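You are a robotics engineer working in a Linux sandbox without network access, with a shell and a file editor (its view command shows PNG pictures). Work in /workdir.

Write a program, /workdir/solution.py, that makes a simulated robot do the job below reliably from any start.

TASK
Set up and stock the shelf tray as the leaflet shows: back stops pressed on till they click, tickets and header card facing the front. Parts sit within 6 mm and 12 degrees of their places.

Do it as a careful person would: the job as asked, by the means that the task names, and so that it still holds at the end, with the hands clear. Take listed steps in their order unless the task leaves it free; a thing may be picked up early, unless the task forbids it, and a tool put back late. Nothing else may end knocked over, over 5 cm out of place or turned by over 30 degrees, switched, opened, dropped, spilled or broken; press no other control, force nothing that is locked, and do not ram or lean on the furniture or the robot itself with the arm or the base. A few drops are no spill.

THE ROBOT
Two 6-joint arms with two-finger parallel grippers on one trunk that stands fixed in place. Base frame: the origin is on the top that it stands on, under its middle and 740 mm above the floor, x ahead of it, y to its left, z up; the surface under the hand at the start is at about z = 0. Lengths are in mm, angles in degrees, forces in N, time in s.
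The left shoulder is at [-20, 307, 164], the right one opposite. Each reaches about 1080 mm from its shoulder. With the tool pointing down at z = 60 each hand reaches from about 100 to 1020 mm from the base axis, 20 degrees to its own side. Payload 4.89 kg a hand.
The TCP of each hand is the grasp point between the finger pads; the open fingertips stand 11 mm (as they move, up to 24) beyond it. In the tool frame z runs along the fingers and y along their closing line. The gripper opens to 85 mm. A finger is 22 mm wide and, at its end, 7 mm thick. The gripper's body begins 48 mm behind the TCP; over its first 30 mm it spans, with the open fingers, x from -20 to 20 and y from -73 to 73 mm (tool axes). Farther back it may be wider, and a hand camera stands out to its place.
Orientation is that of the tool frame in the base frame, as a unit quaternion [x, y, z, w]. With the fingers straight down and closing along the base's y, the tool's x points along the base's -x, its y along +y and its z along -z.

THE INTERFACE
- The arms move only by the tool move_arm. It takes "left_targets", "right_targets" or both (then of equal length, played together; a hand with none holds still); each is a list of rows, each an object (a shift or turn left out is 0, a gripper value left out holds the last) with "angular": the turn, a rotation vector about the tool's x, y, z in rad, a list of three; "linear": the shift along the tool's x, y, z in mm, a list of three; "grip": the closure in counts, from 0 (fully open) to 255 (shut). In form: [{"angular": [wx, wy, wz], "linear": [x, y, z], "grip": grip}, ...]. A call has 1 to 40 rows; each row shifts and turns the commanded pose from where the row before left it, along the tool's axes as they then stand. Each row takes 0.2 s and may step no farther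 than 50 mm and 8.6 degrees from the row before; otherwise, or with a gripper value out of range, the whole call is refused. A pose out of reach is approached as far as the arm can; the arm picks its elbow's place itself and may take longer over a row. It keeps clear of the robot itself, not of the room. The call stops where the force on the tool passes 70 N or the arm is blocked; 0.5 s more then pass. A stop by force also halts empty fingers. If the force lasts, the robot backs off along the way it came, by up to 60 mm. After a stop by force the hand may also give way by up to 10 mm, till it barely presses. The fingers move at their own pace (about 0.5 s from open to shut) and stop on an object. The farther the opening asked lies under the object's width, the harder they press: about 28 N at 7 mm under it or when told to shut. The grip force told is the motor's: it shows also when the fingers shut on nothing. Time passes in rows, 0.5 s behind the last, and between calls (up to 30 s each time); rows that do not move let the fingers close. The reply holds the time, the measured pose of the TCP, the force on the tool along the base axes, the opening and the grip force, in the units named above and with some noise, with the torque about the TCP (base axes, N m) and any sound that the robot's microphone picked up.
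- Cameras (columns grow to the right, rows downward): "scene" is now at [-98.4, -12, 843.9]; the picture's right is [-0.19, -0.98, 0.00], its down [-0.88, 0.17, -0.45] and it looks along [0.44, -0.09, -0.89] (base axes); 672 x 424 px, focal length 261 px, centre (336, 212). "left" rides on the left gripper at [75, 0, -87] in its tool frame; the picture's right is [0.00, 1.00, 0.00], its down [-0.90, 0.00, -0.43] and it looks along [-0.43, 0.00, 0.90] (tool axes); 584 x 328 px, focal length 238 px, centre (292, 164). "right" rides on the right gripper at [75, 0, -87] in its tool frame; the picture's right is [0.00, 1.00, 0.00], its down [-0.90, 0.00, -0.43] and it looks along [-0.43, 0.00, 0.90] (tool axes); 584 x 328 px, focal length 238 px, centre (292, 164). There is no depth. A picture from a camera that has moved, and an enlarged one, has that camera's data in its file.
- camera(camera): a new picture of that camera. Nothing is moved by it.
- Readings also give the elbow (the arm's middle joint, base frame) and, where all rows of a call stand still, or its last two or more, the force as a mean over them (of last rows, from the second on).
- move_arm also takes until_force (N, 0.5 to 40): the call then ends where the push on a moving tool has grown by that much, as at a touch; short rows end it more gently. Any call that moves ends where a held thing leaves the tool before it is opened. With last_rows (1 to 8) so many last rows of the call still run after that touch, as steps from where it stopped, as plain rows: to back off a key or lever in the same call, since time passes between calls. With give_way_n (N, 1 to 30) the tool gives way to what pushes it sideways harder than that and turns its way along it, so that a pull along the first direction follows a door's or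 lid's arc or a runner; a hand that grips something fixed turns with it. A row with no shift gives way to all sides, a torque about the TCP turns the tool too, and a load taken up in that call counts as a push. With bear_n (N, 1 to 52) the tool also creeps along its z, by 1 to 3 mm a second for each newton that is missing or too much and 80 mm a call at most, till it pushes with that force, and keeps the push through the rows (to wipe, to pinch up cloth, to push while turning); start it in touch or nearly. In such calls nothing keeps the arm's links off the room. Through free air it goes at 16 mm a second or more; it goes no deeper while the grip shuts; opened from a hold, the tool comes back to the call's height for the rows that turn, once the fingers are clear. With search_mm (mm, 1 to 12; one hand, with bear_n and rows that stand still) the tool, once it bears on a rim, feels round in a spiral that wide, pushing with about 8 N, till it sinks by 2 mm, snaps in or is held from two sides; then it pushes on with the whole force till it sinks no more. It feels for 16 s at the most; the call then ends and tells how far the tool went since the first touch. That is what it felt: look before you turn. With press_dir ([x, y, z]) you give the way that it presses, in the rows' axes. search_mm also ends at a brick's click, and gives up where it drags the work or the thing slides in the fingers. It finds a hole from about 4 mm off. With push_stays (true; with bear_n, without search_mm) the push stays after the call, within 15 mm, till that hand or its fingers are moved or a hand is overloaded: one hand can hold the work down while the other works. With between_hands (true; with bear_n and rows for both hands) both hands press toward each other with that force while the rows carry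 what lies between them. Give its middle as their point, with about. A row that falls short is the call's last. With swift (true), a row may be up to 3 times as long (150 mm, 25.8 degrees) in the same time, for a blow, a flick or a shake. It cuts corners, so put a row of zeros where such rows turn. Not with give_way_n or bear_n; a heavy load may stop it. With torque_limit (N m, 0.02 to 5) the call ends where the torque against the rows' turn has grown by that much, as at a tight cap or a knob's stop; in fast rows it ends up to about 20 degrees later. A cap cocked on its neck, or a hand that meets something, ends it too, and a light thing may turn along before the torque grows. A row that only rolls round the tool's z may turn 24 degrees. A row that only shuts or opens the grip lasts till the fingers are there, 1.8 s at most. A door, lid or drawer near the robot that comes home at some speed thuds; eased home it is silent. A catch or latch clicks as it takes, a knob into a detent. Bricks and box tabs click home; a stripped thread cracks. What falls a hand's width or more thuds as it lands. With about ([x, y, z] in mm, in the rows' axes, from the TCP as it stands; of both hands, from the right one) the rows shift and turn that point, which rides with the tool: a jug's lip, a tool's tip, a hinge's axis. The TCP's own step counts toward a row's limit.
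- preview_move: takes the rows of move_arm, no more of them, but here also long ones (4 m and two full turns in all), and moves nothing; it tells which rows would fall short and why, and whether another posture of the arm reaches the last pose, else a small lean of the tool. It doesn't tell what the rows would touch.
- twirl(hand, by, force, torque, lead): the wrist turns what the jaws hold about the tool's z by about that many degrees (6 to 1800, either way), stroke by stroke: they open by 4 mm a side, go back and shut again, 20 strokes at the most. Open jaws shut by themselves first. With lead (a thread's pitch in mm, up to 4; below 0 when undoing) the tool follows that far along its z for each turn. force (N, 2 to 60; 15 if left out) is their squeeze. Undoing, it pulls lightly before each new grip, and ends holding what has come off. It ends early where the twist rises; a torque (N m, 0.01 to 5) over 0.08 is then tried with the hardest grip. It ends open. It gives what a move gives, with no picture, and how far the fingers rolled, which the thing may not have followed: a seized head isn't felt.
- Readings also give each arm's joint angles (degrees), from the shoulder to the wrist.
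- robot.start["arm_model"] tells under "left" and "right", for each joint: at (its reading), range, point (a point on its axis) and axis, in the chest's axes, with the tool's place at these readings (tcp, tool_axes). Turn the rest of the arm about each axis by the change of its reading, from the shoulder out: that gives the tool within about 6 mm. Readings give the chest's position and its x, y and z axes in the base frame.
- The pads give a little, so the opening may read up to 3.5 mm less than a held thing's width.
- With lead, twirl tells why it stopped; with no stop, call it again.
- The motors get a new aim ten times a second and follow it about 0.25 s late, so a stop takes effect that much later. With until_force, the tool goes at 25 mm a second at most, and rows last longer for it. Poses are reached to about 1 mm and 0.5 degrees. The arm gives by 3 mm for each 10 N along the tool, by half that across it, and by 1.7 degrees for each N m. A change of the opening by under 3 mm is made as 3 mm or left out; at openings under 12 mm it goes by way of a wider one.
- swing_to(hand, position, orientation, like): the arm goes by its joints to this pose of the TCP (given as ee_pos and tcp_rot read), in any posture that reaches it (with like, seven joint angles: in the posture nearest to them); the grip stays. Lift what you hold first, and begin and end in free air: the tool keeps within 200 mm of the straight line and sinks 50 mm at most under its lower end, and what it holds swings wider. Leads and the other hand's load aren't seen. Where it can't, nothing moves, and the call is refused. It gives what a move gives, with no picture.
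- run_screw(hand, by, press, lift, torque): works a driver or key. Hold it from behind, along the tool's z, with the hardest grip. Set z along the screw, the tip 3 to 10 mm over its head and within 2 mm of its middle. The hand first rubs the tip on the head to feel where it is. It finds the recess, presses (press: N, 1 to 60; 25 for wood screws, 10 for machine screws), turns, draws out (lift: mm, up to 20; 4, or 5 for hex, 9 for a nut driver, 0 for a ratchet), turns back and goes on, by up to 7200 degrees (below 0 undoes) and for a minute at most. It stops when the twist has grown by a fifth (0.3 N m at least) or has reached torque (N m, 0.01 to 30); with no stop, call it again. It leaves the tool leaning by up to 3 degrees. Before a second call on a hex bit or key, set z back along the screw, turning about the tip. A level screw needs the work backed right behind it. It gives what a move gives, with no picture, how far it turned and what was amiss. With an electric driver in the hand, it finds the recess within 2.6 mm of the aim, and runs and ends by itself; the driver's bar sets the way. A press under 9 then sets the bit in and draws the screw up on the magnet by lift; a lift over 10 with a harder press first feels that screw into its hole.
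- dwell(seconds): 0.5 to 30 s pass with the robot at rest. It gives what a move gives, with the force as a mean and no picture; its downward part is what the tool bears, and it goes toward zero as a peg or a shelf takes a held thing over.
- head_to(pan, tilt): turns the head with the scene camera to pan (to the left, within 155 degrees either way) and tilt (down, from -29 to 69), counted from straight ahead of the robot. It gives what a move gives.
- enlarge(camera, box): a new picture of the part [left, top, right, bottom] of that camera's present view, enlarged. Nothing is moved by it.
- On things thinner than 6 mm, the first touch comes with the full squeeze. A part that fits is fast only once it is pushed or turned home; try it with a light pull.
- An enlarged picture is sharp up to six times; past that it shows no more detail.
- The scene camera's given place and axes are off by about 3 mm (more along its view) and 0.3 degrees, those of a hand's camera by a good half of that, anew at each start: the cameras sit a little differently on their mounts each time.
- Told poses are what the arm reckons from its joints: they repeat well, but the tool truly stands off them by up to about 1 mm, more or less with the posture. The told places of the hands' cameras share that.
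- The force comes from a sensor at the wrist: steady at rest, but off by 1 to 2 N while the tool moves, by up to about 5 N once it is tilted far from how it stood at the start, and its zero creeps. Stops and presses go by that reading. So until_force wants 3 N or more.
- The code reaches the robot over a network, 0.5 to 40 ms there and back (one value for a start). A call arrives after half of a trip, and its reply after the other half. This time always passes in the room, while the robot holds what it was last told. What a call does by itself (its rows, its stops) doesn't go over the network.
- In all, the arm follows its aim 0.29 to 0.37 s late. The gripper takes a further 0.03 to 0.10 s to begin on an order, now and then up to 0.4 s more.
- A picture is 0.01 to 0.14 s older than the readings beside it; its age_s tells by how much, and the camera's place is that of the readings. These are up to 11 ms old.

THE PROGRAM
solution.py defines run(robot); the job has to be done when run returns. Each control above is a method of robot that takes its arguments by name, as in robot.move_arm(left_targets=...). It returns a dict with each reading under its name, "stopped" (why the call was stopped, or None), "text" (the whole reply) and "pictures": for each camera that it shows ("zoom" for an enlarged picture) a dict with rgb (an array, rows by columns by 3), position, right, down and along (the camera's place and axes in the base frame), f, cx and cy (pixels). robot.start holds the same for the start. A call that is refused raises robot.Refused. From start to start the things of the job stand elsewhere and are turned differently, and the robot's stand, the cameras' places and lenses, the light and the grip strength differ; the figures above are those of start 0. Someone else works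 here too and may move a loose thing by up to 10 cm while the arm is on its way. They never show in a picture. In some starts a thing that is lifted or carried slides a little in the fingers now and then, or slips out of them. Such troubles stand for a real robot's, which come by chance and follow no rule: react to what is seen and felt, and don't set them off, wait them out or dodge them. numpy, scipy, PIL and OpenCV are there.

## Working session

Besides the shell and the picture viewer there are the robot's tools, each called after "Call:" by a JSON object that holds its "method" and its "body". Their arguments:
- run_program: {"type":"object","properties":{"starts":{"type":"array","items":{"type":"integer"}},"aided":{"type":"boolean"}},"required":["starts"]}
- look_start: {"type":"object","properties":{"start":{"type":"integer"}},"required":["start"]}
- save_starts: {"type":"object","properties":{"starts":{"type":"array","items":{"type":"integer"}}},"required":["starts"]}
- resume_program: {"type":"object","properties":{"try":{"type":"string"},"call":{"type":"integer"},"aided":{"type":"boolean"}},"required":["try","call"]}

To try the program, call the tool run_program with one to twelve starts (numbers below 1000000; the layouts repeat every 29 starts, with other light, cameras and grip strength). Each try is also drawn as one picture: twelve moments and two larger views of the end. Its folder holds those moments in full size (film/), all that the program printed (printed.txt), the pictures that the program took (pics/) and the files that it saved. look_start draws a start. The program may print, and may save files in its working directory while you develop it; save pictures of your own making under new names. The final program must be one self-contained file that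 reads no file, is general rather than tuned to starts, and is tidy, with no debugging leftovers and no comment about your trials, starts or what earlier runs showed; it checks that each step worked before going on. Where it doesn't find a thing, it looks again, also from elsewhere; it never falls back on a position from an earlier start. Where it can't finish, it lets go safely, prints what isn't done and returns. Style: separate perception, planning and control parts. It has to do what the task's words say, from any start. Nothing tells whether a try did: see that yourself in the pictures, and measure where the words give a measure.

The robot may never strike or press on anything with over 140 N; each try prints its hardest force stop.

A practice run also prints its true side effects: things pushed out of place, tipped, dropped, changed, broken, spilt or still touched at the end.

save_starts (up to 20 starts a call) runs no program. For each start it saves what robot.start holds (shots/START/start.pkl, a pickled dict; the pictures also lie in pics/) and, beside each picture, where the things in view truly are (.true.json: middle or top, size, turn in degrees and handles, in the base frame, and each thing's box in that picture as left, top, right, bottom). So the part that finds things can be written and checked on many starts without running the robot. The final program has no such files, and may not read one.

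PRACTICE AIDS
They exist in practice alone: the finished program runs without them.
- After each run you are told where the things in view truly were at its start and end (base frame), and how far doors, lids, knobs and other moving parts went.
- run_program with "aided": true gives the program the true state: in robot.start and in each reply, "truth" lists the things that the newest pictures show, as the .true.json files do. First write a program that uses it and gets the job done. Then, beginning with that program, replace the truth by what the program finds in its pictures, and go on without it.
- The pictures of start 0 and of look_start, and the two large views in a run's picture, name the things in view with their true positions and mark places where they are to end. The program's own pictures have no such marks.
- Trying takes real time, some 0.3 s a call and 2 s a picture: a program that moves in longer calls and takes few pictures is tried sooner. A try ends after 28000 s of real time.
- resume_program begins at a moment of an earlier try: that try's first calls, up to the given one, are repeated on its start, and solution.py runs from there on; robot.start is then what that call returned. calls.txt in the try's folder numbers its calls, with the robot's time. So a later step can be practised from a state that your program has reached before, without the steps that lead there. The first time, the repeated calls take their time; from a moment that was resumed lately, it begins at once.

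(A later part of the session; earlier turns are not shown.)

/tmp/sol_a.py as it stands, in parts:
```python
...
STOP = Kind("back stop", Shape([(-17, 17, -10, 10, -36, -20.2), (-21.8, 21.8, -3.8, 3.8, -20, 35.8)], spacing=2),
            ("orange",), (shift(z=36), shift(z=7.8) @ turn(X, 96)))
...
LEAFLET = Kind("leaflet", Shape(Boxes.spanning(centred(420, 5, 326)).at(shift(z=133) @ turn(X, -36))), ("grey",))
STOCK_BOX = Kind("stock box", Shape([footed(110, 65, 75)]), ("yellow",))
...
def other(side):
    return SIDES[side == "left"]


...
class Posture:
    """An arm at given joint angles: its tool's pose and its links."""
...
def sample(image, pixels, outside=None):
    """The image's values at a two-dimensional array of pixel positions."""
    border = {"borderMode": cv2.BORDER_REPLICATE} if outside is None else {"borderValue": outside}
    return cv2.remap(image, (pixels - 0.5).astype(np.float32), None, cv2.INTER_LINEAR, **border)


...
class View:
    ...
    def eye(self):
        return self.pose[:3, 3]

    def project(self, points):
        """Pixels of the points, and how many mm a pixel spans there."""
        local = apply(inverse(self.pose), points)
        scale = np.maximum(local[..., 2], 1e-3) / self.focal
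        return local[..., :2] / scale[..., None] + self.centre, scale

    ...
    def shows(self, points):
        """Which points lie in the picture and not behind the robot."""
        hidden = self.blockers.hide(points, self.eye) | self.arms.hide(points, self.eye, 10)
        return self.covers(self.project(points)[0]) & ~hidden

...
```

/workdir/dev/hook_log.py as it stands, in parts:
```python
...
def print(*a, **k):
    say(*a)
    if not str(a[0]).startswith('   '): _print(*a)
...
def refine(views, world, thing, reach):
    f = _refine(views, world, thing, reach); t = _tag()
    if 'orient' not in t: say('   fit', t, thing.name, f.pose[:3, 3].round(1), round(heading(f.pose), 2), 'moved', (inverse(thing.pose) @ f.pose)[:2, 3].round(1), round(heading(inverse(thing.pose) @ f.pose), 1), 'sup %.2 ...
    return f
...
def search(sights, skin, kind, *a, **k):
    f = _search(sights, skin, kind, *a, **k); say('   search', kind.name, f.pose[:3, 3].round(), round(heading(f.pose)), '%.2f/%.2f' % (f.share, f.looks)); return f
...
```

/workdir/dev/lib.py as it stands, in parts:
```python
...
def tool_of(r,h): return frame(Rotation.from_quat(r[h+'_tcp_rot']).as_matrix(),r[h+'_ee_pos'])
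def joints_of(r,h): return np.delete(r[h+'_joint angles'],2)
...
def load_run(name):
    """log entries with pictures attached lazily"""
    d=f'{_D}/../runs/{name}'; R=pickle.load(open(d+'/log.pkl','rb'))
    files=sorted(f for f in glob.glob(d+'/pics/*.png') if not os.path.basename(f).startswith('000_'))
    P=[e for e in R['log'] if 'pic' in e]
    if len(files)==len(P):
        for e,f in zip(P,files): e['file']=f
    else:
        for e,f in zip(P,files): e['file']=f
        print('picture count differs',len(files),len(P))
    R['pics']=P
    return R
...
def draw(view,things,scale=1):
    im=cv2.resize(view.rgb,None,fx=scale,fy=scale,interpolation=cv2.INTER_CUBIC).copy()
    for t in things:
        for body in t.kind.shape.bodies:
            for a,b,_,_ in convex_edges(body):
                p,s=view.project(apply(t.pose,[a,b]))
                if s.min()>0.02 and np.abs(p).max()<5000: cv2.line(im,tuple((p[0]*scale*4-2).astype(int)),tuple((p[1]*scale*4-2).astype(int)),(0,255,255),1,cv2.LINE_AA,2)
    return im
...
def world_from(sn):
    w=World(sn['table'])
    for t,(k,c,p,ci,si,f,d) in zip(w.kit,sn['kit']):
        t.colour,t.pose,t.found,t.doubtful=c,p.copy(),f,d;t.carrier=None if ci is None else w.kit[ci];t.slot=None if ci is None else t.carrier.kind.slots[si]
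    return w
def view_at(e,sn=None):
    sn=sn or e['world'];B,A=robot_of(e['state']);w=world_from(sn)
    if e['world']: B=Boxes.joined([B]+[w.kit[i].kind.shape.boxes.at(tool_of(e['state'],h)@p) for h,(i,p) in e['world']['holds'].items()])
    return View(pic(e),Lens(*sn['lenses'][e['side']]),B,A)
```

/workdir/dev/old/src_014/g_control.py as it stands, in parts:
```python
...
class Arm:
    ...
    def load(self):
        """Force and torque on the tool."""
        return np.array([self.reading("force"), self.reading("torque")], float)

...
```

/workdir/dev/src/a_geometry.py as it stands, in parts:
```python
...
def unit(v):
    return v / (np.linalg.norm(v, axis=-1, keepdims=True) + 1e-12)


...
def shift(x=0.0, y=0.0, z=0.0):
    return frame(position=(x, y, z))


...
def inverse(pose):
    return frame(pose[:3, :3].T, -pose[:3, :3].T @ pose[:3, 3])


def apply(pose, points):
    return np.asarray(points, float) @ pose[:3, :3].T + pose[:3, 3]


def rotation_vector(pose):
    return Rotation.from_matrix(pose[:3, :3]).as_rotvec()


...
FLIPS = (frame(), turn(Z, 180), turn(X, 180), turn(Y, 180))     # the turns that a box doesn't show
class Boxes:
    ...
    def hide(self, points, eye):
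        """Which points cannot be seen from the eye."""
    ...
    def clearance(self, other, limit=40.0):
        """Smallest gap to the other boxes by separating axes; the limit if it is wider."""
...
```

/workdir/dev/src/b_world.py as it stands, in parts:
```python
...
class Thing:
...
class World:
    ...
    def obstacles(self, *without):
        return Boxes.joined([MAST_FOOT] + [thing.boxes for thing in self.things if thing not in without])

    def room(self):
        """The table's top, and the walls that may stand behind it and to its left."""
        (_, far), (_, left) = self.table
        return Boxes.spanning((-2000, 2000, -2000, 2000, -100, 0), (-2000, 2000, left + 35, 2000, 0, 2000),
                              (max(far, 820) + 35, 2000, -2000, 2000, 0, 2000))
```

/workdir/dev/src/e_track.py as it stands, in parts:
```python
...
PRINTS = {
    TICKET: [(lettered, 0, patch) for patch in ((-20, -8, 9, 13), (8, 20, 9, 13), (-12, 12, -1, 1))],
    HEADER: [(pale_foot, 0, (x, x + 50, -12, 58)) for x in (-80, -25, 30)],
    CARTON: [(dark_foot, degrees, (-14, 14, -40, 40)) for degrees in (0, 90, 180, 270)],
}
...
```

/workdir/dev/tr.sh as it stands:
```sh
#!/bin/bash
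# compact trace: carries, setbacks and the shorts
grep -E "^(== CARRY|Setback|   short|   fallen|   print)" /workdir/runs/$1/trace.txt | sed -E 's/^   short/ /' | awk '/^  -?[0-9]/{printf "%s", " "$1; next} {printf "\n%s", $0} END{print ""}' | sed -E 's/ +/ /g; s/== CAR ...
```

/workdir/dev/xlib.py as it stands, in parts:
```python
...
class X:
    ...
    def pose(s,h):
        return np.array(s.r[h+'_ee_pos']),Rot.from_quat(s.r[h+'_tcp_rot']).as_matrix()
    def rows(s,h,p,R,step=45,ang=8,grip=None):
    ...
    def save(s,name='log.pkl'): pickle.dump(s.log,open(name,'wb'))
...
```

```bash
cd /workdir/dev; cat > tt.py <<'EOF'
import sys,pickle,re
name,what,a,b=sys.argv[1],sys.argv[2],int(sys.argv[3]),int(sys.argv[4])
R=pickle.load(open(f'/workdir/runs/{name}/log.pkl','rb'));T={e['n']:e['truth'] for e in R['log']};on=False
for l in open(f'/workdir/runs/{name}/trace.txt'):
    m=re.match(r'#(\d+)',l)
    if m: on=a<=int(m[1])<=b
    if on:
        l=re.sub(r'<(carry_out|put|pick|touch)','',l.rstrip())
        ts=[t for t in T[int(m[1])] or [] if what in t['name']] if m else []
        if len(ts)>1:
            p=[float(x) for x in re.search(r'\[(.*?)\]',l)[1].split(',')];ts=[min(ts,key=lambda t:sum((u-v)**2 for u,v in zip(t['centre'],p)))]
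        print(l[:200],*[f"| {[int(c) for c in t['centre']]} {t['yaw']:.0f}/{t['tilt']}" for t in ts])
EOF
python3 tt.py 020_start1 "green price" 400 414; python3 tt.py 020_start1 "red price" 576 588; for s in 22 2; do ./tr.sh 020_start$s 260 | grep -E -A0 "fence|header|ticket (l|r)"; done
```

```text
#400 t1044 r travel [144.3, -177.4, 134.0] F[-0.9, -0.1, -0.5] T[0.06, -0.15, 0.0] g62.7/0.2 | [145, -177, 24] -58/0
   fit measure<measure_round<size_up plate [304.2  -8.    0. ] 175.73 moved [-0.7 -0.2] -0.0 sup 0.79 267 [0.53 0.35 0.28]
   fit measure<measure_round<size_up ticket holder [ 184.1 -240.8    0. ] 122.2 moved [0.9 0.5] -0.0 sup 0.42 292 [0.34 0.43 0.2 ]
   fit measure<size_up green ticket [ 144.3 -177.2   24. ] -57.95 moved [1.1 0.8] -0.2 sup 0.74 76 [0.14 0.16 0.54]
   presence size_up green ticket 0.86/0.59
#403 t1049 r feel<grip [144.0, -177.0, 44.6] F[0.1, -0.7, -0.3] T[0.13, 0.0, 0.0] g62.7/0.2 | [145, -177, 24] -58/0
#404 t1050 r set_gap<take_hold<grip [143.9, -177.0, 44.7] F[-0.2, -1.0, -0.2] T[0.17, -0.06, 0.0] g49.9/17.7 | [144, -177, 24] -58/0
#405 t1052 r move_by [143.8, -177.0, 74.0] F[0.1, -0.4, -1.0] T[0.1, 0.0, -0.03] g49.9/17.9 | [144, -177, 53] -58/0
#406 t1058 r travel [309.6, 77.4, 139.2] F[-1.0, -0.5, -0.1] T[0.1, -0.16, 0.01] g49.9/17.6 | [309, 76, 119] 176/0
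   fit measure plate [303.4  -8.2   0. ] 175.81 moved [0.8 0.2] 0.1 sup 0.79 606 [0.31 0.13 0.11]
#408 t1062 r feel<lower [308.6, 77.7, 79.4] F[-0.5, -0.8, -0.2] T[0.13, -0.09, 0.02] g49.9/18.1 | [308, 76, 59] 176/0
#409 t1067 r feel<lower [309.6, 77.7, 54.2] F[-0.1, 0.1, 0.0] T[0.16, -0.14, -0.02] g49.9/17.3 TOUCH21 | [309, 76, 34] 176/0
   short 5.6
#410 t1068 r move_by<feel_slide<lower [308.2, 76.7, 65.0] F[-0.7, -1.0, -0.8] T[0.17, -0.12, -0.02] g49.9/17.3 | [308, 75, 44] 176/0
#411 t1071 r feel<feel_slide<lower [309.6, 79.9, 54.9] F[-0.6, -1.0, -0.4] T[0.01, -0.11, -0.04] g49.9/17.7 TOUCH11 | [309, 78, 34] 176/0
   short -1.7
#412 t1072 r move_by<lower [309.5, 81.1, 58.3] F[-0.9, -0.4, -0.6] T[0.11, -0.16, -0.02] g49.9/17.6 | [309, 79, 38] 176/0
#413 t1074 r feel<lower [309.9, 77.9, 53.8] F[0.6, 0.9, -1.1] T[0.04, -0.01, -0.02] g49.9/17.7 TOUCH9 | [309, 76, 33] 176/0
   short 6.9
#414 t1076 r move_by<lower [308.6, 77.2, 58.3] F[-0.7, -0.7, -0.8] T[0.13, -0.11, 0.01] g49.9/17.6 | [308, 75, 38] 176/0
#576 t1380 r travel [201.2, -127.0, 686.5] F[0.5, 0.2, -0.8] T[0.01, 0.08, -0.01] g56.0/0.0 | [185, -241, 24] -58/0
#577 t1387 l travel [183.5, -244.2, 135.9] F[0.9, 0.4, 1.0] T[-0.05, 0.15, 0.01] g62.7/0.0 | [185, -241, 24] -58/0
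   fit measure<measure_round<size_up ticket holder [ 183.7 -242.     0. ] 122.51 moved [-0.5  0.8] 0.3 sup 0.40 308 [0.34 0.43 0.2 ]
   fit measure<size_up red ticket [ 183.9 -241.9   24. ] -57.44 moved [0.6 0.8] 0.1 sup 0.69 76 [0.15 0.17 0.54]
   presence size_up red ticket 0.79/0.54
#580 t1392 l feel<grip [184.0, -242.4, 44.7] F[0.4, 0.1, 1.2] T[0.0, 0.06, 0.0] g62.7/0.1 | [185, -241, 24] -58/0
#581 t1394 l set_gap<take_hold<grip [184.0, -242.4, 45.0] F[0.4, 0.2, 1.4] T[-0.03, 0.07, -0.01] g49.9/17.1 | [185, -241, 24] -58/0
#582 t1395 l move_by [183.9, -242.2, 74.5] F[0.3, 0.1, 0.3] T[-0.01, 0.08, 0.01] g49.9/16.6 | [185, -241, 54] -58/0
#583 t1402 l travel [235.3, 82.2, 137.4] F[0.9, 0.4, 1.1] T[-0.03, 0.14, -0.01] g49.9/17.4 | [235, 82, 117] 176/1
   fit measure plate [303.6  -9.2   0. ] 176.11 moved [-0.2  0.8] 0.3 sup 0.71 523 [0.3  0.15 0.11]
#585 t1406 l feel<lower [234.7, 81.2, 78.4] F[0.6, 0.4, 0.6] T[-0.06, 0.09, 0.02] g49.9/17.6 | [235, 80, 58] 176/1
#586 t1410 l feel<lower [235.9, 81.6, 55.1] F[0.8, 0.8, 0.8] T[0.01, 0.09, 0.01] g49.9/16.6 TOUCH19 | [236, 81, 34] 176/0
   short 6.4
#587 t1411 l move_by<feel_slide<lower [235.3, 81.1, 66.4] F[0.5, 0.3, 0.6] T[-0.03, 0.08, -0.01] g49.9/16.7 | [235, 81, 45] 176/1
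#588 t1414 l feel<feel_slide<lower [235.8, 84.0, 55.0] F[-0.2, -2.8, 1.6] T[-0.15, 0.03, -0.07] g49.9/17.2 TOUCH12 | [236, 84, 34] 176/0
   short -1.7
#184) fence right right from [473 0 26.] to [265.9 0 30 ] -90 plate grasp [ 0 0 24.] [ 0 0 -1.] 4.0 8.3 -2.9 -3.8 10.0 7.5 10.3 7.3 8.9 8.5 9.0 -3.0 5.9 8.8 10.5 10.6 11.4 11.7 11.5 12.0 12.3 12.1 12.2 11.9 11.9 9.7 10.9 15.1 6.9 11.5 14.1 12.7 13.1
Setback: the fence didn't go into its place.
#258) fence right right from [269 1 103.] to [472.8 0.6 26 ] -93 fence holder grasp [ 0 0 24.] [ 0 0 -1.] 4.0 1.0
#264) fence right right from [473 1 26.] to [266.2 0.6 30 ] -90 plate grasp [ 0 0 24.] [ 0 0 -1.] 4.0 9.8 0.4 -2.5 6.6 7.0 5.8 7.2 5.7 6.9 11.0 3.1 -2.1 6.0 6.4 5.3 9.7 6.1 6.6 -0.2
--
#382) red ticket right right from [ 186 -210 24.] to [242.4 -74.2 28 ] -90 plate grasp [ 0 0 21.] [ 0 0 -1.] 50.0 0.4
#394) green ticket right right from [ 188 -135 24.] to [242.9 0.6 28 ] -90 plate grasp [ 0 0 21.] [ 0 0 -1.] 50.0 0.3
#406) purple ticket left left from [ 184 -285 24.] to [242.7 74.4 28 ] -90 plate grasp [ 0 0 21.] [ 0 0 -1.] 50.0 0.4
--
 print header card 1 votes 0 head -91 up 1.00
 print header card 2 votes 3 head -91 up 1.00
#470) header card right right from [ 453 -274 73.] to [411.9 -0 77 ] -90 plate grasp [ 0 0 61.] [ 0 0 -1.] 4.0 24.1 -4.3 -4.4 4.4 27.2 4.5 27.3 28.3 25.7 28.4 -4.5 -5.3 10.2 11.1 9.8 9.6 11.0 24.8 10.0 10.6 26.2 30.0 32.6 33.7 33.1 33.8 33.5 33.5 9.7 11.4 9.5 
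Setback: the header card didn't go into its place.
#543) header card right right from [416 2 156.] to [ 453.4 -273.2 73 ] -91 header card holder grasp [ 0 0 61.] [ 0 0 -1.] 4.0 9.6 8.5 8.7 0.7
 print header card 1 votes 3 head -91 up 1.00
#557) header card right right from [ 454 -274 73.] to [413.4 0.5 77 ] -90 plate grasp [ 0 0 61.] [ 0 0 -1.] 4.0 0.5
#175) fence left left from [490 -92 26.] to [266.5 -49.5 30 ] -90 plate grasp [ 0 0 24.] [ 0 0 -1.] 4.0 10.5 -3.5 -3.4 12.7 14.1 14.3 15.8 13.7 3.7 15.1 -3.7 -4.6 8.0 15.0 7.8 14.6 19.0 19.8 17.6 20.1 19.8 19.7 19.1 19.8 18.9 20.1 20.3 19.1 16.5 19.7 17.3 19.7
Setback: the fence didn't go into its place.
#249) fence left left from [270 -47 110.] to [487.6 -91.2 26 ] -90 fence holder grasp [ 0 0 24.] [ 0 0 -1.] 4.0 7.7 5.9 7.0 2.1 2.9 2.3 1.9 2.2 1.6 1.6 2.0 -2.5 13.6 3.5 3.6 3.7 3.7 3.7 3.7 3.6 12.3 3.8 12.0 12.4 4.1 4.3 12.1 4.1 12.6 12.8 12.8 12.6
Setback: the fence didn't go into its place.
#316) fence left left from [490 -90 99.] to [487.3 -91.2 26 ] -90 fence holder grasp [ 0 0 24.] [ 0 0 -1.] 4.0 12.3 4.6 -1.0 10.2 10.2 2.4 9.5 2.4 2.4 2.7 2.7 -2.4 12.8 1.1
#348) fence left left from [490 -91 26.] to [265.1 -49.7 30 ] -90 plate grasp [ 0 0 24.] [ 0 0 -1.] 4.0 0.2
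--
#433) green ticket left left from [ 244 -283 24.] to [242.8 -49.4 28 ] -90 plate grasp [ 0 0 21.] [ 0 0 -1.] 50.0 4.0 1.4 7.6 7.8 8.0 8.6 9.7 2.5 10.1 2.4 0.2
#466) red ticket left left from [ 221 -355 24.] to [ 242.2 -124 28 ] -90 plate grasp [ 0 0 21.] [ 0 0 -1.] 50.0 0.3
#478) purple ticket left left from [ 200 -426 24.] to [ 242.7 -282.6 24 ] -107 ticket holder grasp [ 0 2 21.] [ 0 -0.17 -0.98] 50.0 0.4
#490) purple ticket left left from [ 242 -283 24.] to [242 24.4 28 ] -90 plate grasp [ 0 0 21.] [ 0 0 -1.] 50.0 0.3
 print header card 1 votes 0 head -93 up 1.00
 print header card 2 votes 3 head -93 up 1.00
#514) header card right right from [ 471 -409 73.] to [412.4 -49.9 77 ] -90 plate grasp [ 0 0 61.] [ 0 0 -1.] 4.0 20.7 -0.7 -0.4 0.6
```

```bash
cd /workdir/dev; python3 - <<'EOF'
from lib import *
np.set_printoptions(linewidth=200,suppress=True,precision=2)
D=[];E=[]
for s in (1,13,22,2,4,6):
    R=load_run(f'020_start{s}');L=[e for e in R['log'] if e['name']=='move_arm']
    for a,b in zip(L,L[1:]):
        h=other(b['side'])
        if a['side']==b['side']:
            d=inverse(tool_of(a['state'],h))@tool_of(b['state'],h);D.append([*d[:3,3],*np.degrees(rotation_vector(d))])
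        if b['tag'].startswith('feel<lower'):
            E.append(np.degrees(tool_of(b['state'],b['side'])[:2,2]))
print('idle noise',np.std(D,0)/1.414)
E=np.array(E);E=E[np.abs(E).max(1)<3];print('tilt',E.std(0),np.abs(E).max(0))
print(L[50]['state']['left_tcp_rot'],L[50]['state']['left_joint angles'])
EOF
python3 tt.py 020_start1 "back stop" 117 130; grep -B3 -A3 "Setback: the left arm" ../runs/020_start4/trace.txt | cut -c1-260
```

```text
idle noise [0.03 0.03 0.02 0.01 0.01 0.01]
tilt [0.27 0.49] [1.64 2.98]
[-0.1, 0.918, -0.04, -0.381] [-18.6, 32.7, 0.0, 95.9, 83.7, 94.5, -4.3]
#118 t354 r travel [201.1, -126.6, 685.8] F[0.0, -0.1, -1.0] T[0.06, 0.01, 0.01] g85.1/0.0 | [304, -9, 49] 175/0
#119 t358 l travel [303.5, -8.6, 170.3] F[0.5, 0.4, 0.6] T[-0.06, 0.04, 0.03] g20.8/0.1 | [304, -9, 49] 175/0
   fit measure<measure_round<size_up plate [303.4  -9.5   0. ] 176.07 moved [-0.2  1.1] 0.3 sup 0.74 1146 [0.12 0.12 0.09]
   fit measure<size_up back stop [307.  -10.4  48.8] 175.75 moved [-4.4  0.9] 0.8 sup 0.47 170 [0.39 0.12 0.43]
   presence size_up back stop 0.90/0.36
#122 t363 l feel<grip [306.9, -10.0, 80.5] F[0.1, 0.7, 0.5] T[-0.11, 0.01, 0.02] g20.8/0.0 | [304, -9, 49] 175/0
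#123 t364 l set_gap<take_hold<grip [306.9, -9.9, 80.6] F[0.3, 1.1, 1.0] T[-0.05, 0.0, 0.02] g8.0/36.9 | [304, -9, 49] 176/0
#124 t366 l move_by [307.1, -9.9, 110.6] F[0.0, 1.0, -0.1] T[-0.15, -0.01, 0.0] g8.0/36.6 | [304, -9, 79] 176/0
#125 t368 l travel [303.5, -9.2, 169.5] F[0.6, 0.7, -0.1] T[-0.08, 0.08, 0.0] g8.0/36.8 | [300, -8, 138] 176/0
   fit measure plate [303.1  -9.2   0. ] 176.09 moved [ 0.3 -0.3] 0.0 sup 0.75 1108 [0.13 0.11 0.09]
#127 t371 l feel<lower [302.5, -9.2, 110.1] F[0.4, 1.1, 0.0] T[-0.18, 0.05, 0.01] g8.0/36.6 | [299, -8, 79] 176/0
#128 t375 l feel<lower [303.2, -8.3, 87.0] F[0.1, 0.7, 0.7] T[-0.07, 0.0, 0.0] g8.0/37.0 TOUCH19 | [300, -7, 56] 176/0
   short 7.4
#129 t377 l move_by<feel_slide<lower [303.2, -8.2, 98.1] F[0.5, 1.0, -0.1] T[-0.12, 0.07, 0.0] g8.0/36.1 | [300, -7, 67] 176/0
#130 t380 l feel<feel_slide<lower [303.5, -5.1, 87.1] F[0.6, 0.6, 1.1] T[-0.11, 0.1, 0.01] g8.0/36.9 TOUCH12 | [300, -4, 56] 176/0
   short -0.5
#103 t314 l set_gap<take_hold<grip<pick<carry_out [564.0, 335.9, 32.9] F[0.5, -0.8, 0.8] T[-0.02, 0.04, 0.06] g43.9/17.6  
#104 t316 l move_by<pick<carry_out [563.7, 335.8, 63.0] F[0.3, -1.0, -0.2] T[0.07, 0.0, 0.04] g43.9/17.9  
#105 t322 l travel<put<carry_out [594.9, 406.8, 205.8] F[-0.2, -0.9, -1.8] T[0.07, 0.12, -0.02] g43.9/17.3 stopped in row 24 (left hand): the arm was blocked (hand on something outside); the commanded pose is now the  the left wrist leant on something, up to 7
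Setback: the left arm didn't get through: stopped in row 24 (left hand): the arm was blocked (hand on something outside); the commanded pose is now the measured one.
== CARRY (after #105) back stop left left cost 10.2 from [573. 397. 197.] to [565. 505.  36.] 0 None grasp [ 0. 19.  6.] [ 0.   -0.78 -0.63] 43.6
#106 t326 l travel<put<carry_out [565.7, 523.6, 144.4] F[-1.1, -1.2, -1.5] T[0.05, -0.09, 0.16] g43.9/17.2  hardest press of base, trunk or arm so far: 56 N stops so far: 1
#107 t330 l feel<lower<put<carry_out [565.2, 530.4, 62.8] F[-1.1, -0.4, -1.1] T[0.01, -0.08, 0.18] g43.9/17.4  hardest press of base, trunk or arm so far: 56 N stops so far: 1
```

```bash
cd /workdir/dev; grep -E "^#105 " ../runs/020_start4/trace.txt | cut -c150-; grep -i -E "leant|press" ../runs/020_start4/calls.txt | head -3; python3 - <<'EOF'
from lib import *
np.set_printoptions(linewidth=200,suppress=True,precision=0)
R=load_run('020_start4');e=R['log'][104];st=e['state'];print(st['text'][-400:])
P=Posture('left',joints_of(st,'left'));Q=Posture('right',joints_of(st,'right'));print(P.joints,Q.joints)
w=world_from([x for x in R['pics'] if x['n']<105][-1]['world']);print(w.table)
print(P.links.centres[[23,27,36,40,41,45,46,50]].T)
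for t in w.things:
    c=min(P.links.clearance(t.boxes),99)
    if c<60 or t.kind in(STOCK_BOX,LEAFLET): print(t.name,t.position,c)
print('room',P.links[10:].clearance(w.room()),'arms',P.links.clearance(Q.links))
e=[x for x in R['pics'] if x['side']=='scene'][0];v=view_at(e,R['end']);Image.fromarray(draw(v,w.things,2)).save('/tmp/a.png')
R=load_run('020_start1');e=[x for x in R['pics'] if x['n']==121][0];v=view_at(e);w=world_from(e['world']);p=min(w.things,key=lambda t:np.linalg.norm(t.position-(303,-9,49))+100*(t.kind is not STOP))
f=refine([v],w,p,7);q=Thing(STOP,'orange',f.pose);Image.fromarray(np.hstack([draw(v,[p]),draw(v,[q])])).save('/tmp/b.png');print(refine([v],w,p,2).support,f.support)
EOF
```

```text
 blocked (hand on something outside); the commanded pose is now the  the left wrist leant on something, up to 73 N hardest press of base, trunk or arm so far: 56 N stops so far: 1
about the tool's z of: [190.0, -150.0]
the left wrist leant on something, up to 73 N
chest position: [0.1, -0.1, 164.1]
chest axes: [[1.0, 0.0, 0.0], [0.0, 1.0, 0.0], [0.0, 0.0, 1.0]]
head pan, tilt: [13.1, 64.1]
hardest press of base, trunk or arm so far: 56 N
stops so far: 1
stopped in row 24 (left hand): the arm was blocked (hand on something outside); the commanded pose is now the measured one
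[-13.  32.  69.  58.  91.  24.] [40.  0. 30. 30. 90.  0.]
[[ -65.  810.]
 [-605.  805.]]
[[287. 258. 564. 653. 662. 677. 699. 771.]
 [444. 458. 527. 568. 532. 423. 428. 444.]
 [524. 528. 469. 450. 450. 458. 438. 396.]]
leaflet [691.  54.   0.] 99
stock box [715. 704.   0.] 99
stock box [ 732. -501.    0.] 99
room 42.49119390562146 arms 454.41696319154016
6.41246258915648e-08 1.2161330791850364e-06
```

View /tmp/a.png

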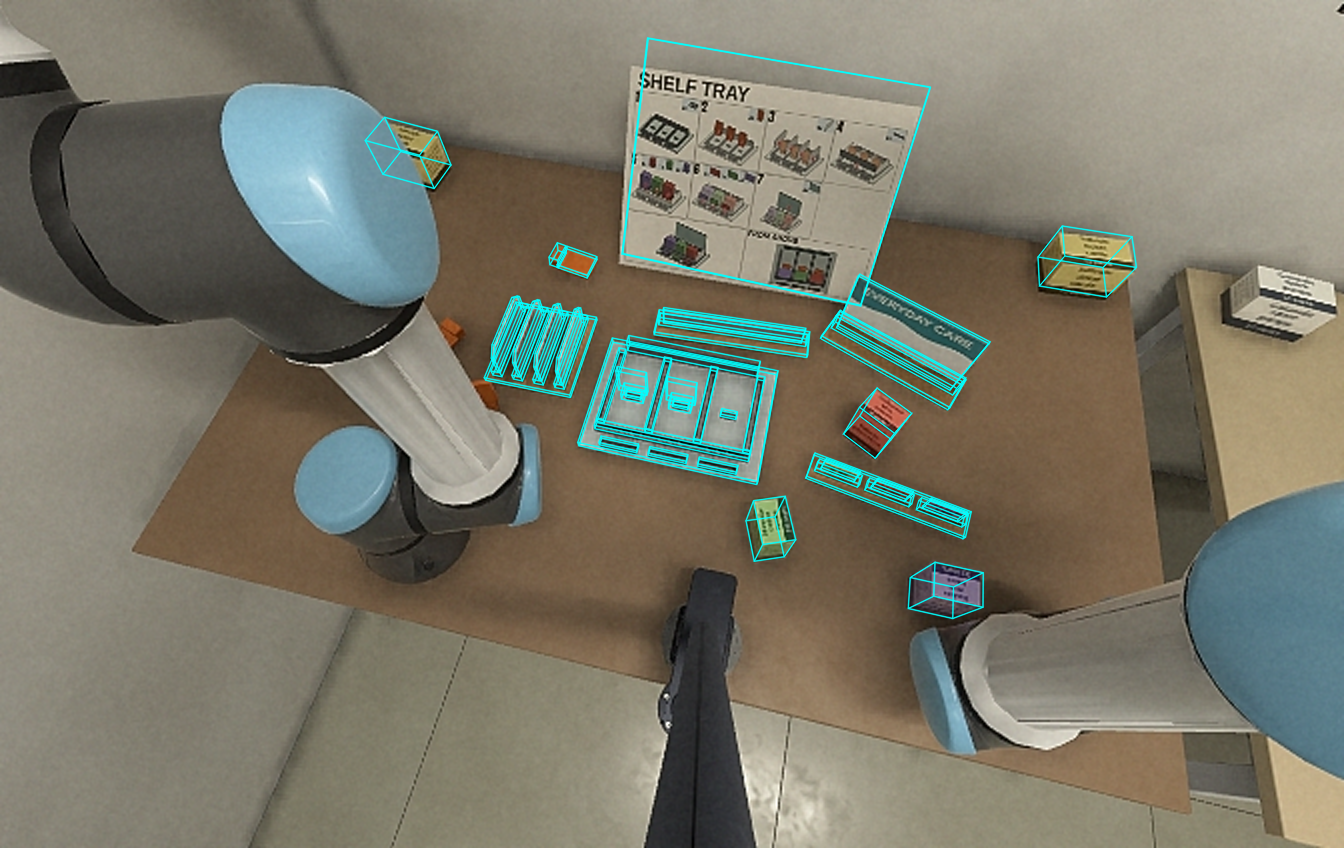

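View /tmp/b.png

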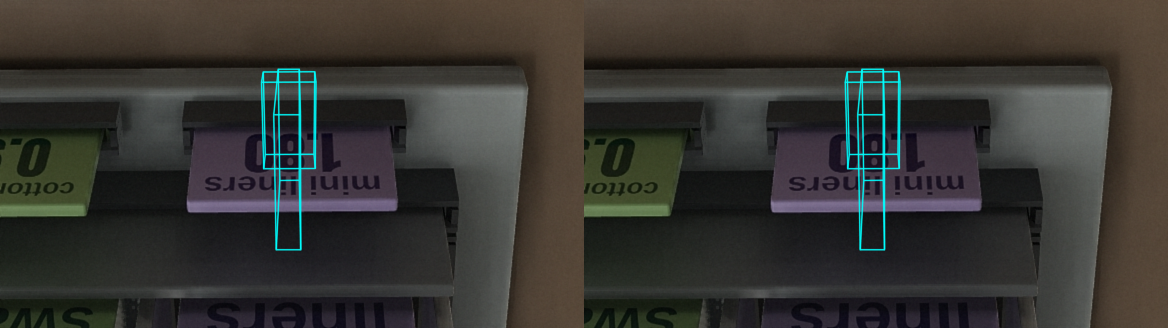

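```bash
cd /workdir/dev; ls ../runs/020_start1/pics | head -5; ls ../runs/020_start1/pics/*.png | wc -l; ls ../runs/020_start1/pics | tail -4; python3 - <<'EOF'
import pickle,glob,numpy as np
for f in sorted(glob.glob('/workdir/runs/0[12][089]_start*/log.pkl')):
    R=pickle.load(open(f,'rb'))
    if R.get('end'): print(f.split('/')[3],R['end']['table'].ravel().round(),len([e for e in R['log'] if 'pic' in e]))
EOF
```

```text
000_left.json
000_left.png
000_right.json
000_right.png
000_scene.json
169
992_zoom.json
992_zoom.png
997_right.json
997_right.png
018_start1 [ -65.  815. -710.  705.] 63
018_start13 [ -60.  810. -510.  905.] 158
018_start22 [ -60.  810. -710.  705.] 69
018_start5 [ -60.  810. -605.  805.] 90
019_start30 [ -65.  810. -710.  705.] 108
019_start35 [ -65.  805. -655.  755.] 99
019_start38 [ -65.  805. -815.  600.] 106
019_start48 [ -60.  810. -505.  905.] 99
019_start50 [ -60.  805. -510.  905.] 117
019_start53 [ -60.  815. -680.  755.] 108
020_start1 [ -65.  815. -710.  705.] 166
020_start13 [ -60.  810. -510.  905.] 120
020_start2 [ -60.  815. -760.  655.] 113
020_start22 [ -60.  810. -710.  705.] 133
020_start4 [ -65.  810. -605.  805.] 112
020_start6 [ -65.  810. -660.  755.] 106
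```

```bash
cd /workdir/dev; sed -i "s|files=sorted(f for f in glob.glob(d+'/pics/\*.png') if not os.path.basename(f).startswith('000_'))|files=sorted((f for f in glob.glob(d+'/pics/*.png') if not os.path.basename(f).startswith('000_')),key=lambda f:int(os.path.basename(f).split('_')[0]))|" lib.py; python3 - <<'EOF'
from lib import *
np.set_printoptions(linewidth=200,suppress=True,precision=0)
R=load_run('020_start4');e=[x for x in R['pics'] if x['side']=='scene'][0];v=view_at(e,R['end'])
for p in ((355,610),(250,846),(1150,479),(1180,481)):
    d=v.pose[:3,:3]@np.array([*((np.array(p)/2-v.centre)/v.focal),1]);print(p,v.eye+d*(-740-v.eye[2])/d[2])
R=load_run('020_start1');e=[x for x in R['pics'] if x['n']==121][0];v=view_at(e);w=world_from(e['world']);p=min(w.things,key=lambda t:np.linalg.norm(t.position-(303,-9,49))+100*(t.kind is not STOP))
f=refine([v],w,p,7);q=Thing(STOP,'orange',f.pose);Image.fromarray(np.hstack([draw(v,[p]),draw(v,[q])])).save('/tmp/b.png');print(refine([v],w,p,2).support,f.support)
EOF
```

```text
(355, 610) [ -34.  843. -740.]
(250, 846) [-538.  843. -740.]
(1150, 479) [  785. -1128.  -740.]
(1180, 481) [  797. -1207.  -740.]
0.4245971353336019 0.46658650768972043
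```

View /tmp/b.png

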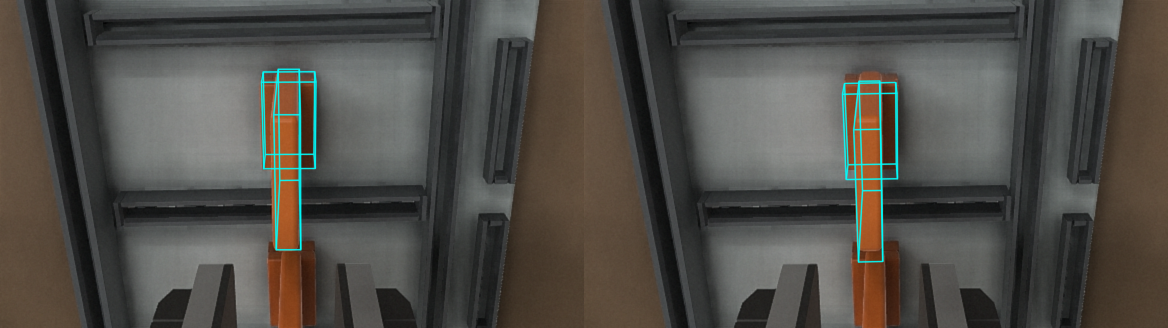

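```bash
cd /workdir/dev; cat > pr.py <<'EOF'
from lib import *
R=load_run(sys.argv[1]);a,b=int(sys.argv[2]),int(sys.argv[3]);ims=[]
for e in R['pics']:
    if a<=e['n']<=b and 'read_print' in e['tag']:
        v=view_at(e);w=world_from(e['world'])
        p=min((t for t in w.things if t.kind.has_front),key=lambda t:np.linalg.norm(v.project(t.position)[0]-v.centre));p.pose=refine([v],w,p,5).pose
        out=[]
        for fl in FLIPS[:2]:
          for test,deg,(x0,x1,z0,z1) in PRINTS[p.kind]:
            face=p.pose@fl@shift(y=-2);xs,zs=np.meshgrid(np.linspace(x0,x1,25),np.linspace(z0,z1,7));P=apply(face,np.dstack([xs,0*xs,zs]));px,sc=v.project(P)
            c=unit(face[:3,3]-v.eye)@face[:3,1];rows=sample(v.tones,px).mean(2);C=P[::3,::6].reshape(-1,3)
            tr=np.polynomial.polynomial.polyfit(np.arange(25),rows.T,2);sd=(rows-np.polynomial.polynomial.polyval(np.arange(25),tr)).std(1).max()
            if c>0: out.append('%.2f s%.2f %d%d sd%.3f'%(c,sc.max(),v.shows(C).all(),not w.obstacles(p).hide(C,v.eye).any(),sd))
        print(e['n'],p.name,out);ims.append(cv2.resize(draw(v,[p]),(400,225)))
ims+=[ims[0]*0]*(-len(ims)%3)
Image.fromarray(np.vstack([np.hstack(ims[i:i+3]) for i in range(0,len(ims),3)][:2])).save('/tmp/a.png')
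EOF
python3 pr.py 020_start1 370 400
```

```text
381 purple ticket ['0.68 s0.24 11 sd0.016', '0.68 s0.24 11 sd0.017', '0.68 s0.25 11 sd0.016']
383 purple ticket ['0.38 s0.24 01 sd0.207', '0.38 s0.25 01 sd0.167', '0.38 s0.25 01 sd0.220']
385 purple ticket ['0.47 s0.21 11 sd0.015', '0.47 s0.21 11 sd0.013', '0.47 s0.21 11 sd0.020']
387 purple ticket ['0.36 s0.23 01 sd0.228', '0.36 s0.23 01 sd0.176', '0.36 s0.24 01 sd0.208']
389 purple ticket ['0.32 s0.32 11 sd0.015', '0.32 s0.34 11 sd0.015', '0.32 s0.34 11 sd0.028']
391 red ticket ['0.19 s0.29 01 sd0.027', '0.19 s0.30 11 sd0.065', '0.19 s0.30 01 sd0.103']
393 red ticket ['0.65 s0.23 11 sd0.022', '0.65 s0.23 11 sd0.020', '0.65 s0.24 11 sd0.024']
395 green ticket ['0.51 s0.29 01 sd0.003', '0.51 s0.29 11 sd0.240', '0.51 s0.30 01 sd0.295']
397 green ticket ['0.66 s0.27 11 sd0.015', '0.66 s0.27 11 sd0.016', '0.66 s0.28 11 sd0.019']
399 green ticket ['0.65 s0.23 11 sd0.324', '0.65 s0.23 11 sd0.308', '0.65 s0.24 11 sd0.352']
```

View /tmp/a.png

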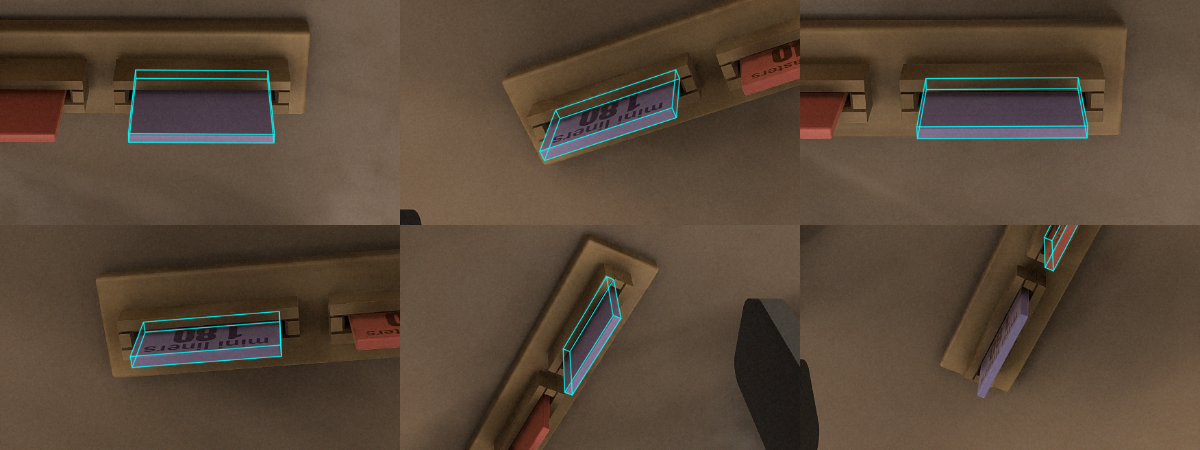

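```bash
cd /workdir/runs; python3 - <<'EOF'
import re,glob,collections,numpy as np
D=collections.defaultdict(list)
for f in glob.glob('020_start*/trace.txt'):
    for l in open(f):
        m=re.match(r'   fit (inspect|measure<size_up|measure<read_print|measure<measure_round)\S* (.*?) \[.*moved \[\s*(\S+)\s+(\S+)\s*\] (\S+) sup (\S+) (\d+)',l)
        if m: D[m[1],m[2].split()[-1]].append((float(m[6]),int(m[7]),np.hypot(float(m[3]),float(m[4]))))
for k,v in sorted(D.items()):
    v=np.array(v);print(k,len(v),'sup',np.percentile(v[:,0],(0,10,50)).round(2),'count',np.percentile(v[:,1],(0,50)).round(),'moved',np.percentile(v[:,2],(50,90,100)).round(1))
EOF
grep -h "find_again" 020_start*/trace.txt | grep -E "^#" | sed -E 's/^#[0-9]+ t[0-9]+ . //; s/ \[.*//' | sort | uniq -c
```

```text
('inspect', 'card') 10 sup [0.33 0.34 0.53] count [284. 296.] moved [1.  3.  3.1]
('inspect', 'carton') 33 sup [0.45 0.45 0.5 ] count [276. 300.] moved [1.1 1.6 2.1]
('inspect', 'divider') 44 sup [0.32 0.34 0.44] count [211. 284.] moved [0.7 1.  1.6]
('inspect', 'fence') 11 sup [0.42 0.45 0.49] count [201. 260.] moved [0.9 1.4 1.5]
('inspect', 'stop') 33 sup [0.34 0.36 0.44] count [249. 538.] moved [0.6 1.  1.6]
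('inspect', 'ticket') 39 sup [0.27 0.47 0.52] count [158. 199.] moved [0.6 2.1 4.2]
('measure<measure_round', 'carton') 5 sup [0.1  0.12 0.42] count [112. 124.] moved [1.6 4.9 7. ]
('measure<measure_round', 'holder') 106 sup [0.   0.38 0.43] count [  0. 292.] moved [0.8 2.1 3.7]
('measure<measure_round', 'plate') 42 sup [0.65 0.69 0.75] count [ 84. 654.] moved [0.9 1.4 2.2]
('measure<measure_round', 'stop') 5 sup [0.52 0.54 0.58] count [ 70. 177.] moved [1.  2.9 3.7]
('measure<read_print', 'card') 18 sup [0.47 0.53 0.59] count [104. 146.] moved [1.  2.3 3.4]
('measure<read_print', 'carton') 2 sup [0.56 0.58 0.64] count [126. 198.] moved [0.6 0.6 0.6]
('measure<read_print', 'ticket') 46 sup [0.33 0.55 0.7 ] count [76. 86.] moved [0.3 1.  4.2]
('measure<size_up', 'card') 14 sup [0.75 0.84 0.93] count [86. 86.] moved [0.8 2.9 3.9]
('measure<size_up', 'carton') 21 sup [0.31 0.54 0.65] count [138. 138.] moved [1.2 2.3 2.9]
('measure<size_up', 'divider') 25 sup [0.72 0.78 0.84] count [100. 100.] moved [0.7 0.9 2. ]
('measure<size_up', 'fence') 8 sup [0.93 0.93 0.95] count [77. 79.] moved [0.4 0.8 1. ]
('measure<size_up', 'stop') 27 sup [0.47 0.53 0.57] count [151. 170.] moved [1.1 2.7 4.5]
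('measure<size_up', 'ticket') 22 sup [0.48 0.66 0.74] count [76. 76.] moved [0.7 1.  1.6]
     11 travel<look_from<look_at<look_round<find_again<inspect
     11 travel<look_from<look_at<look_round<find_again<prepare
      9 travel<look_from<look_at<pin_down<find_again<inspect
      9 travel<look_from<look_at<pin_down<find_again<prepare
```

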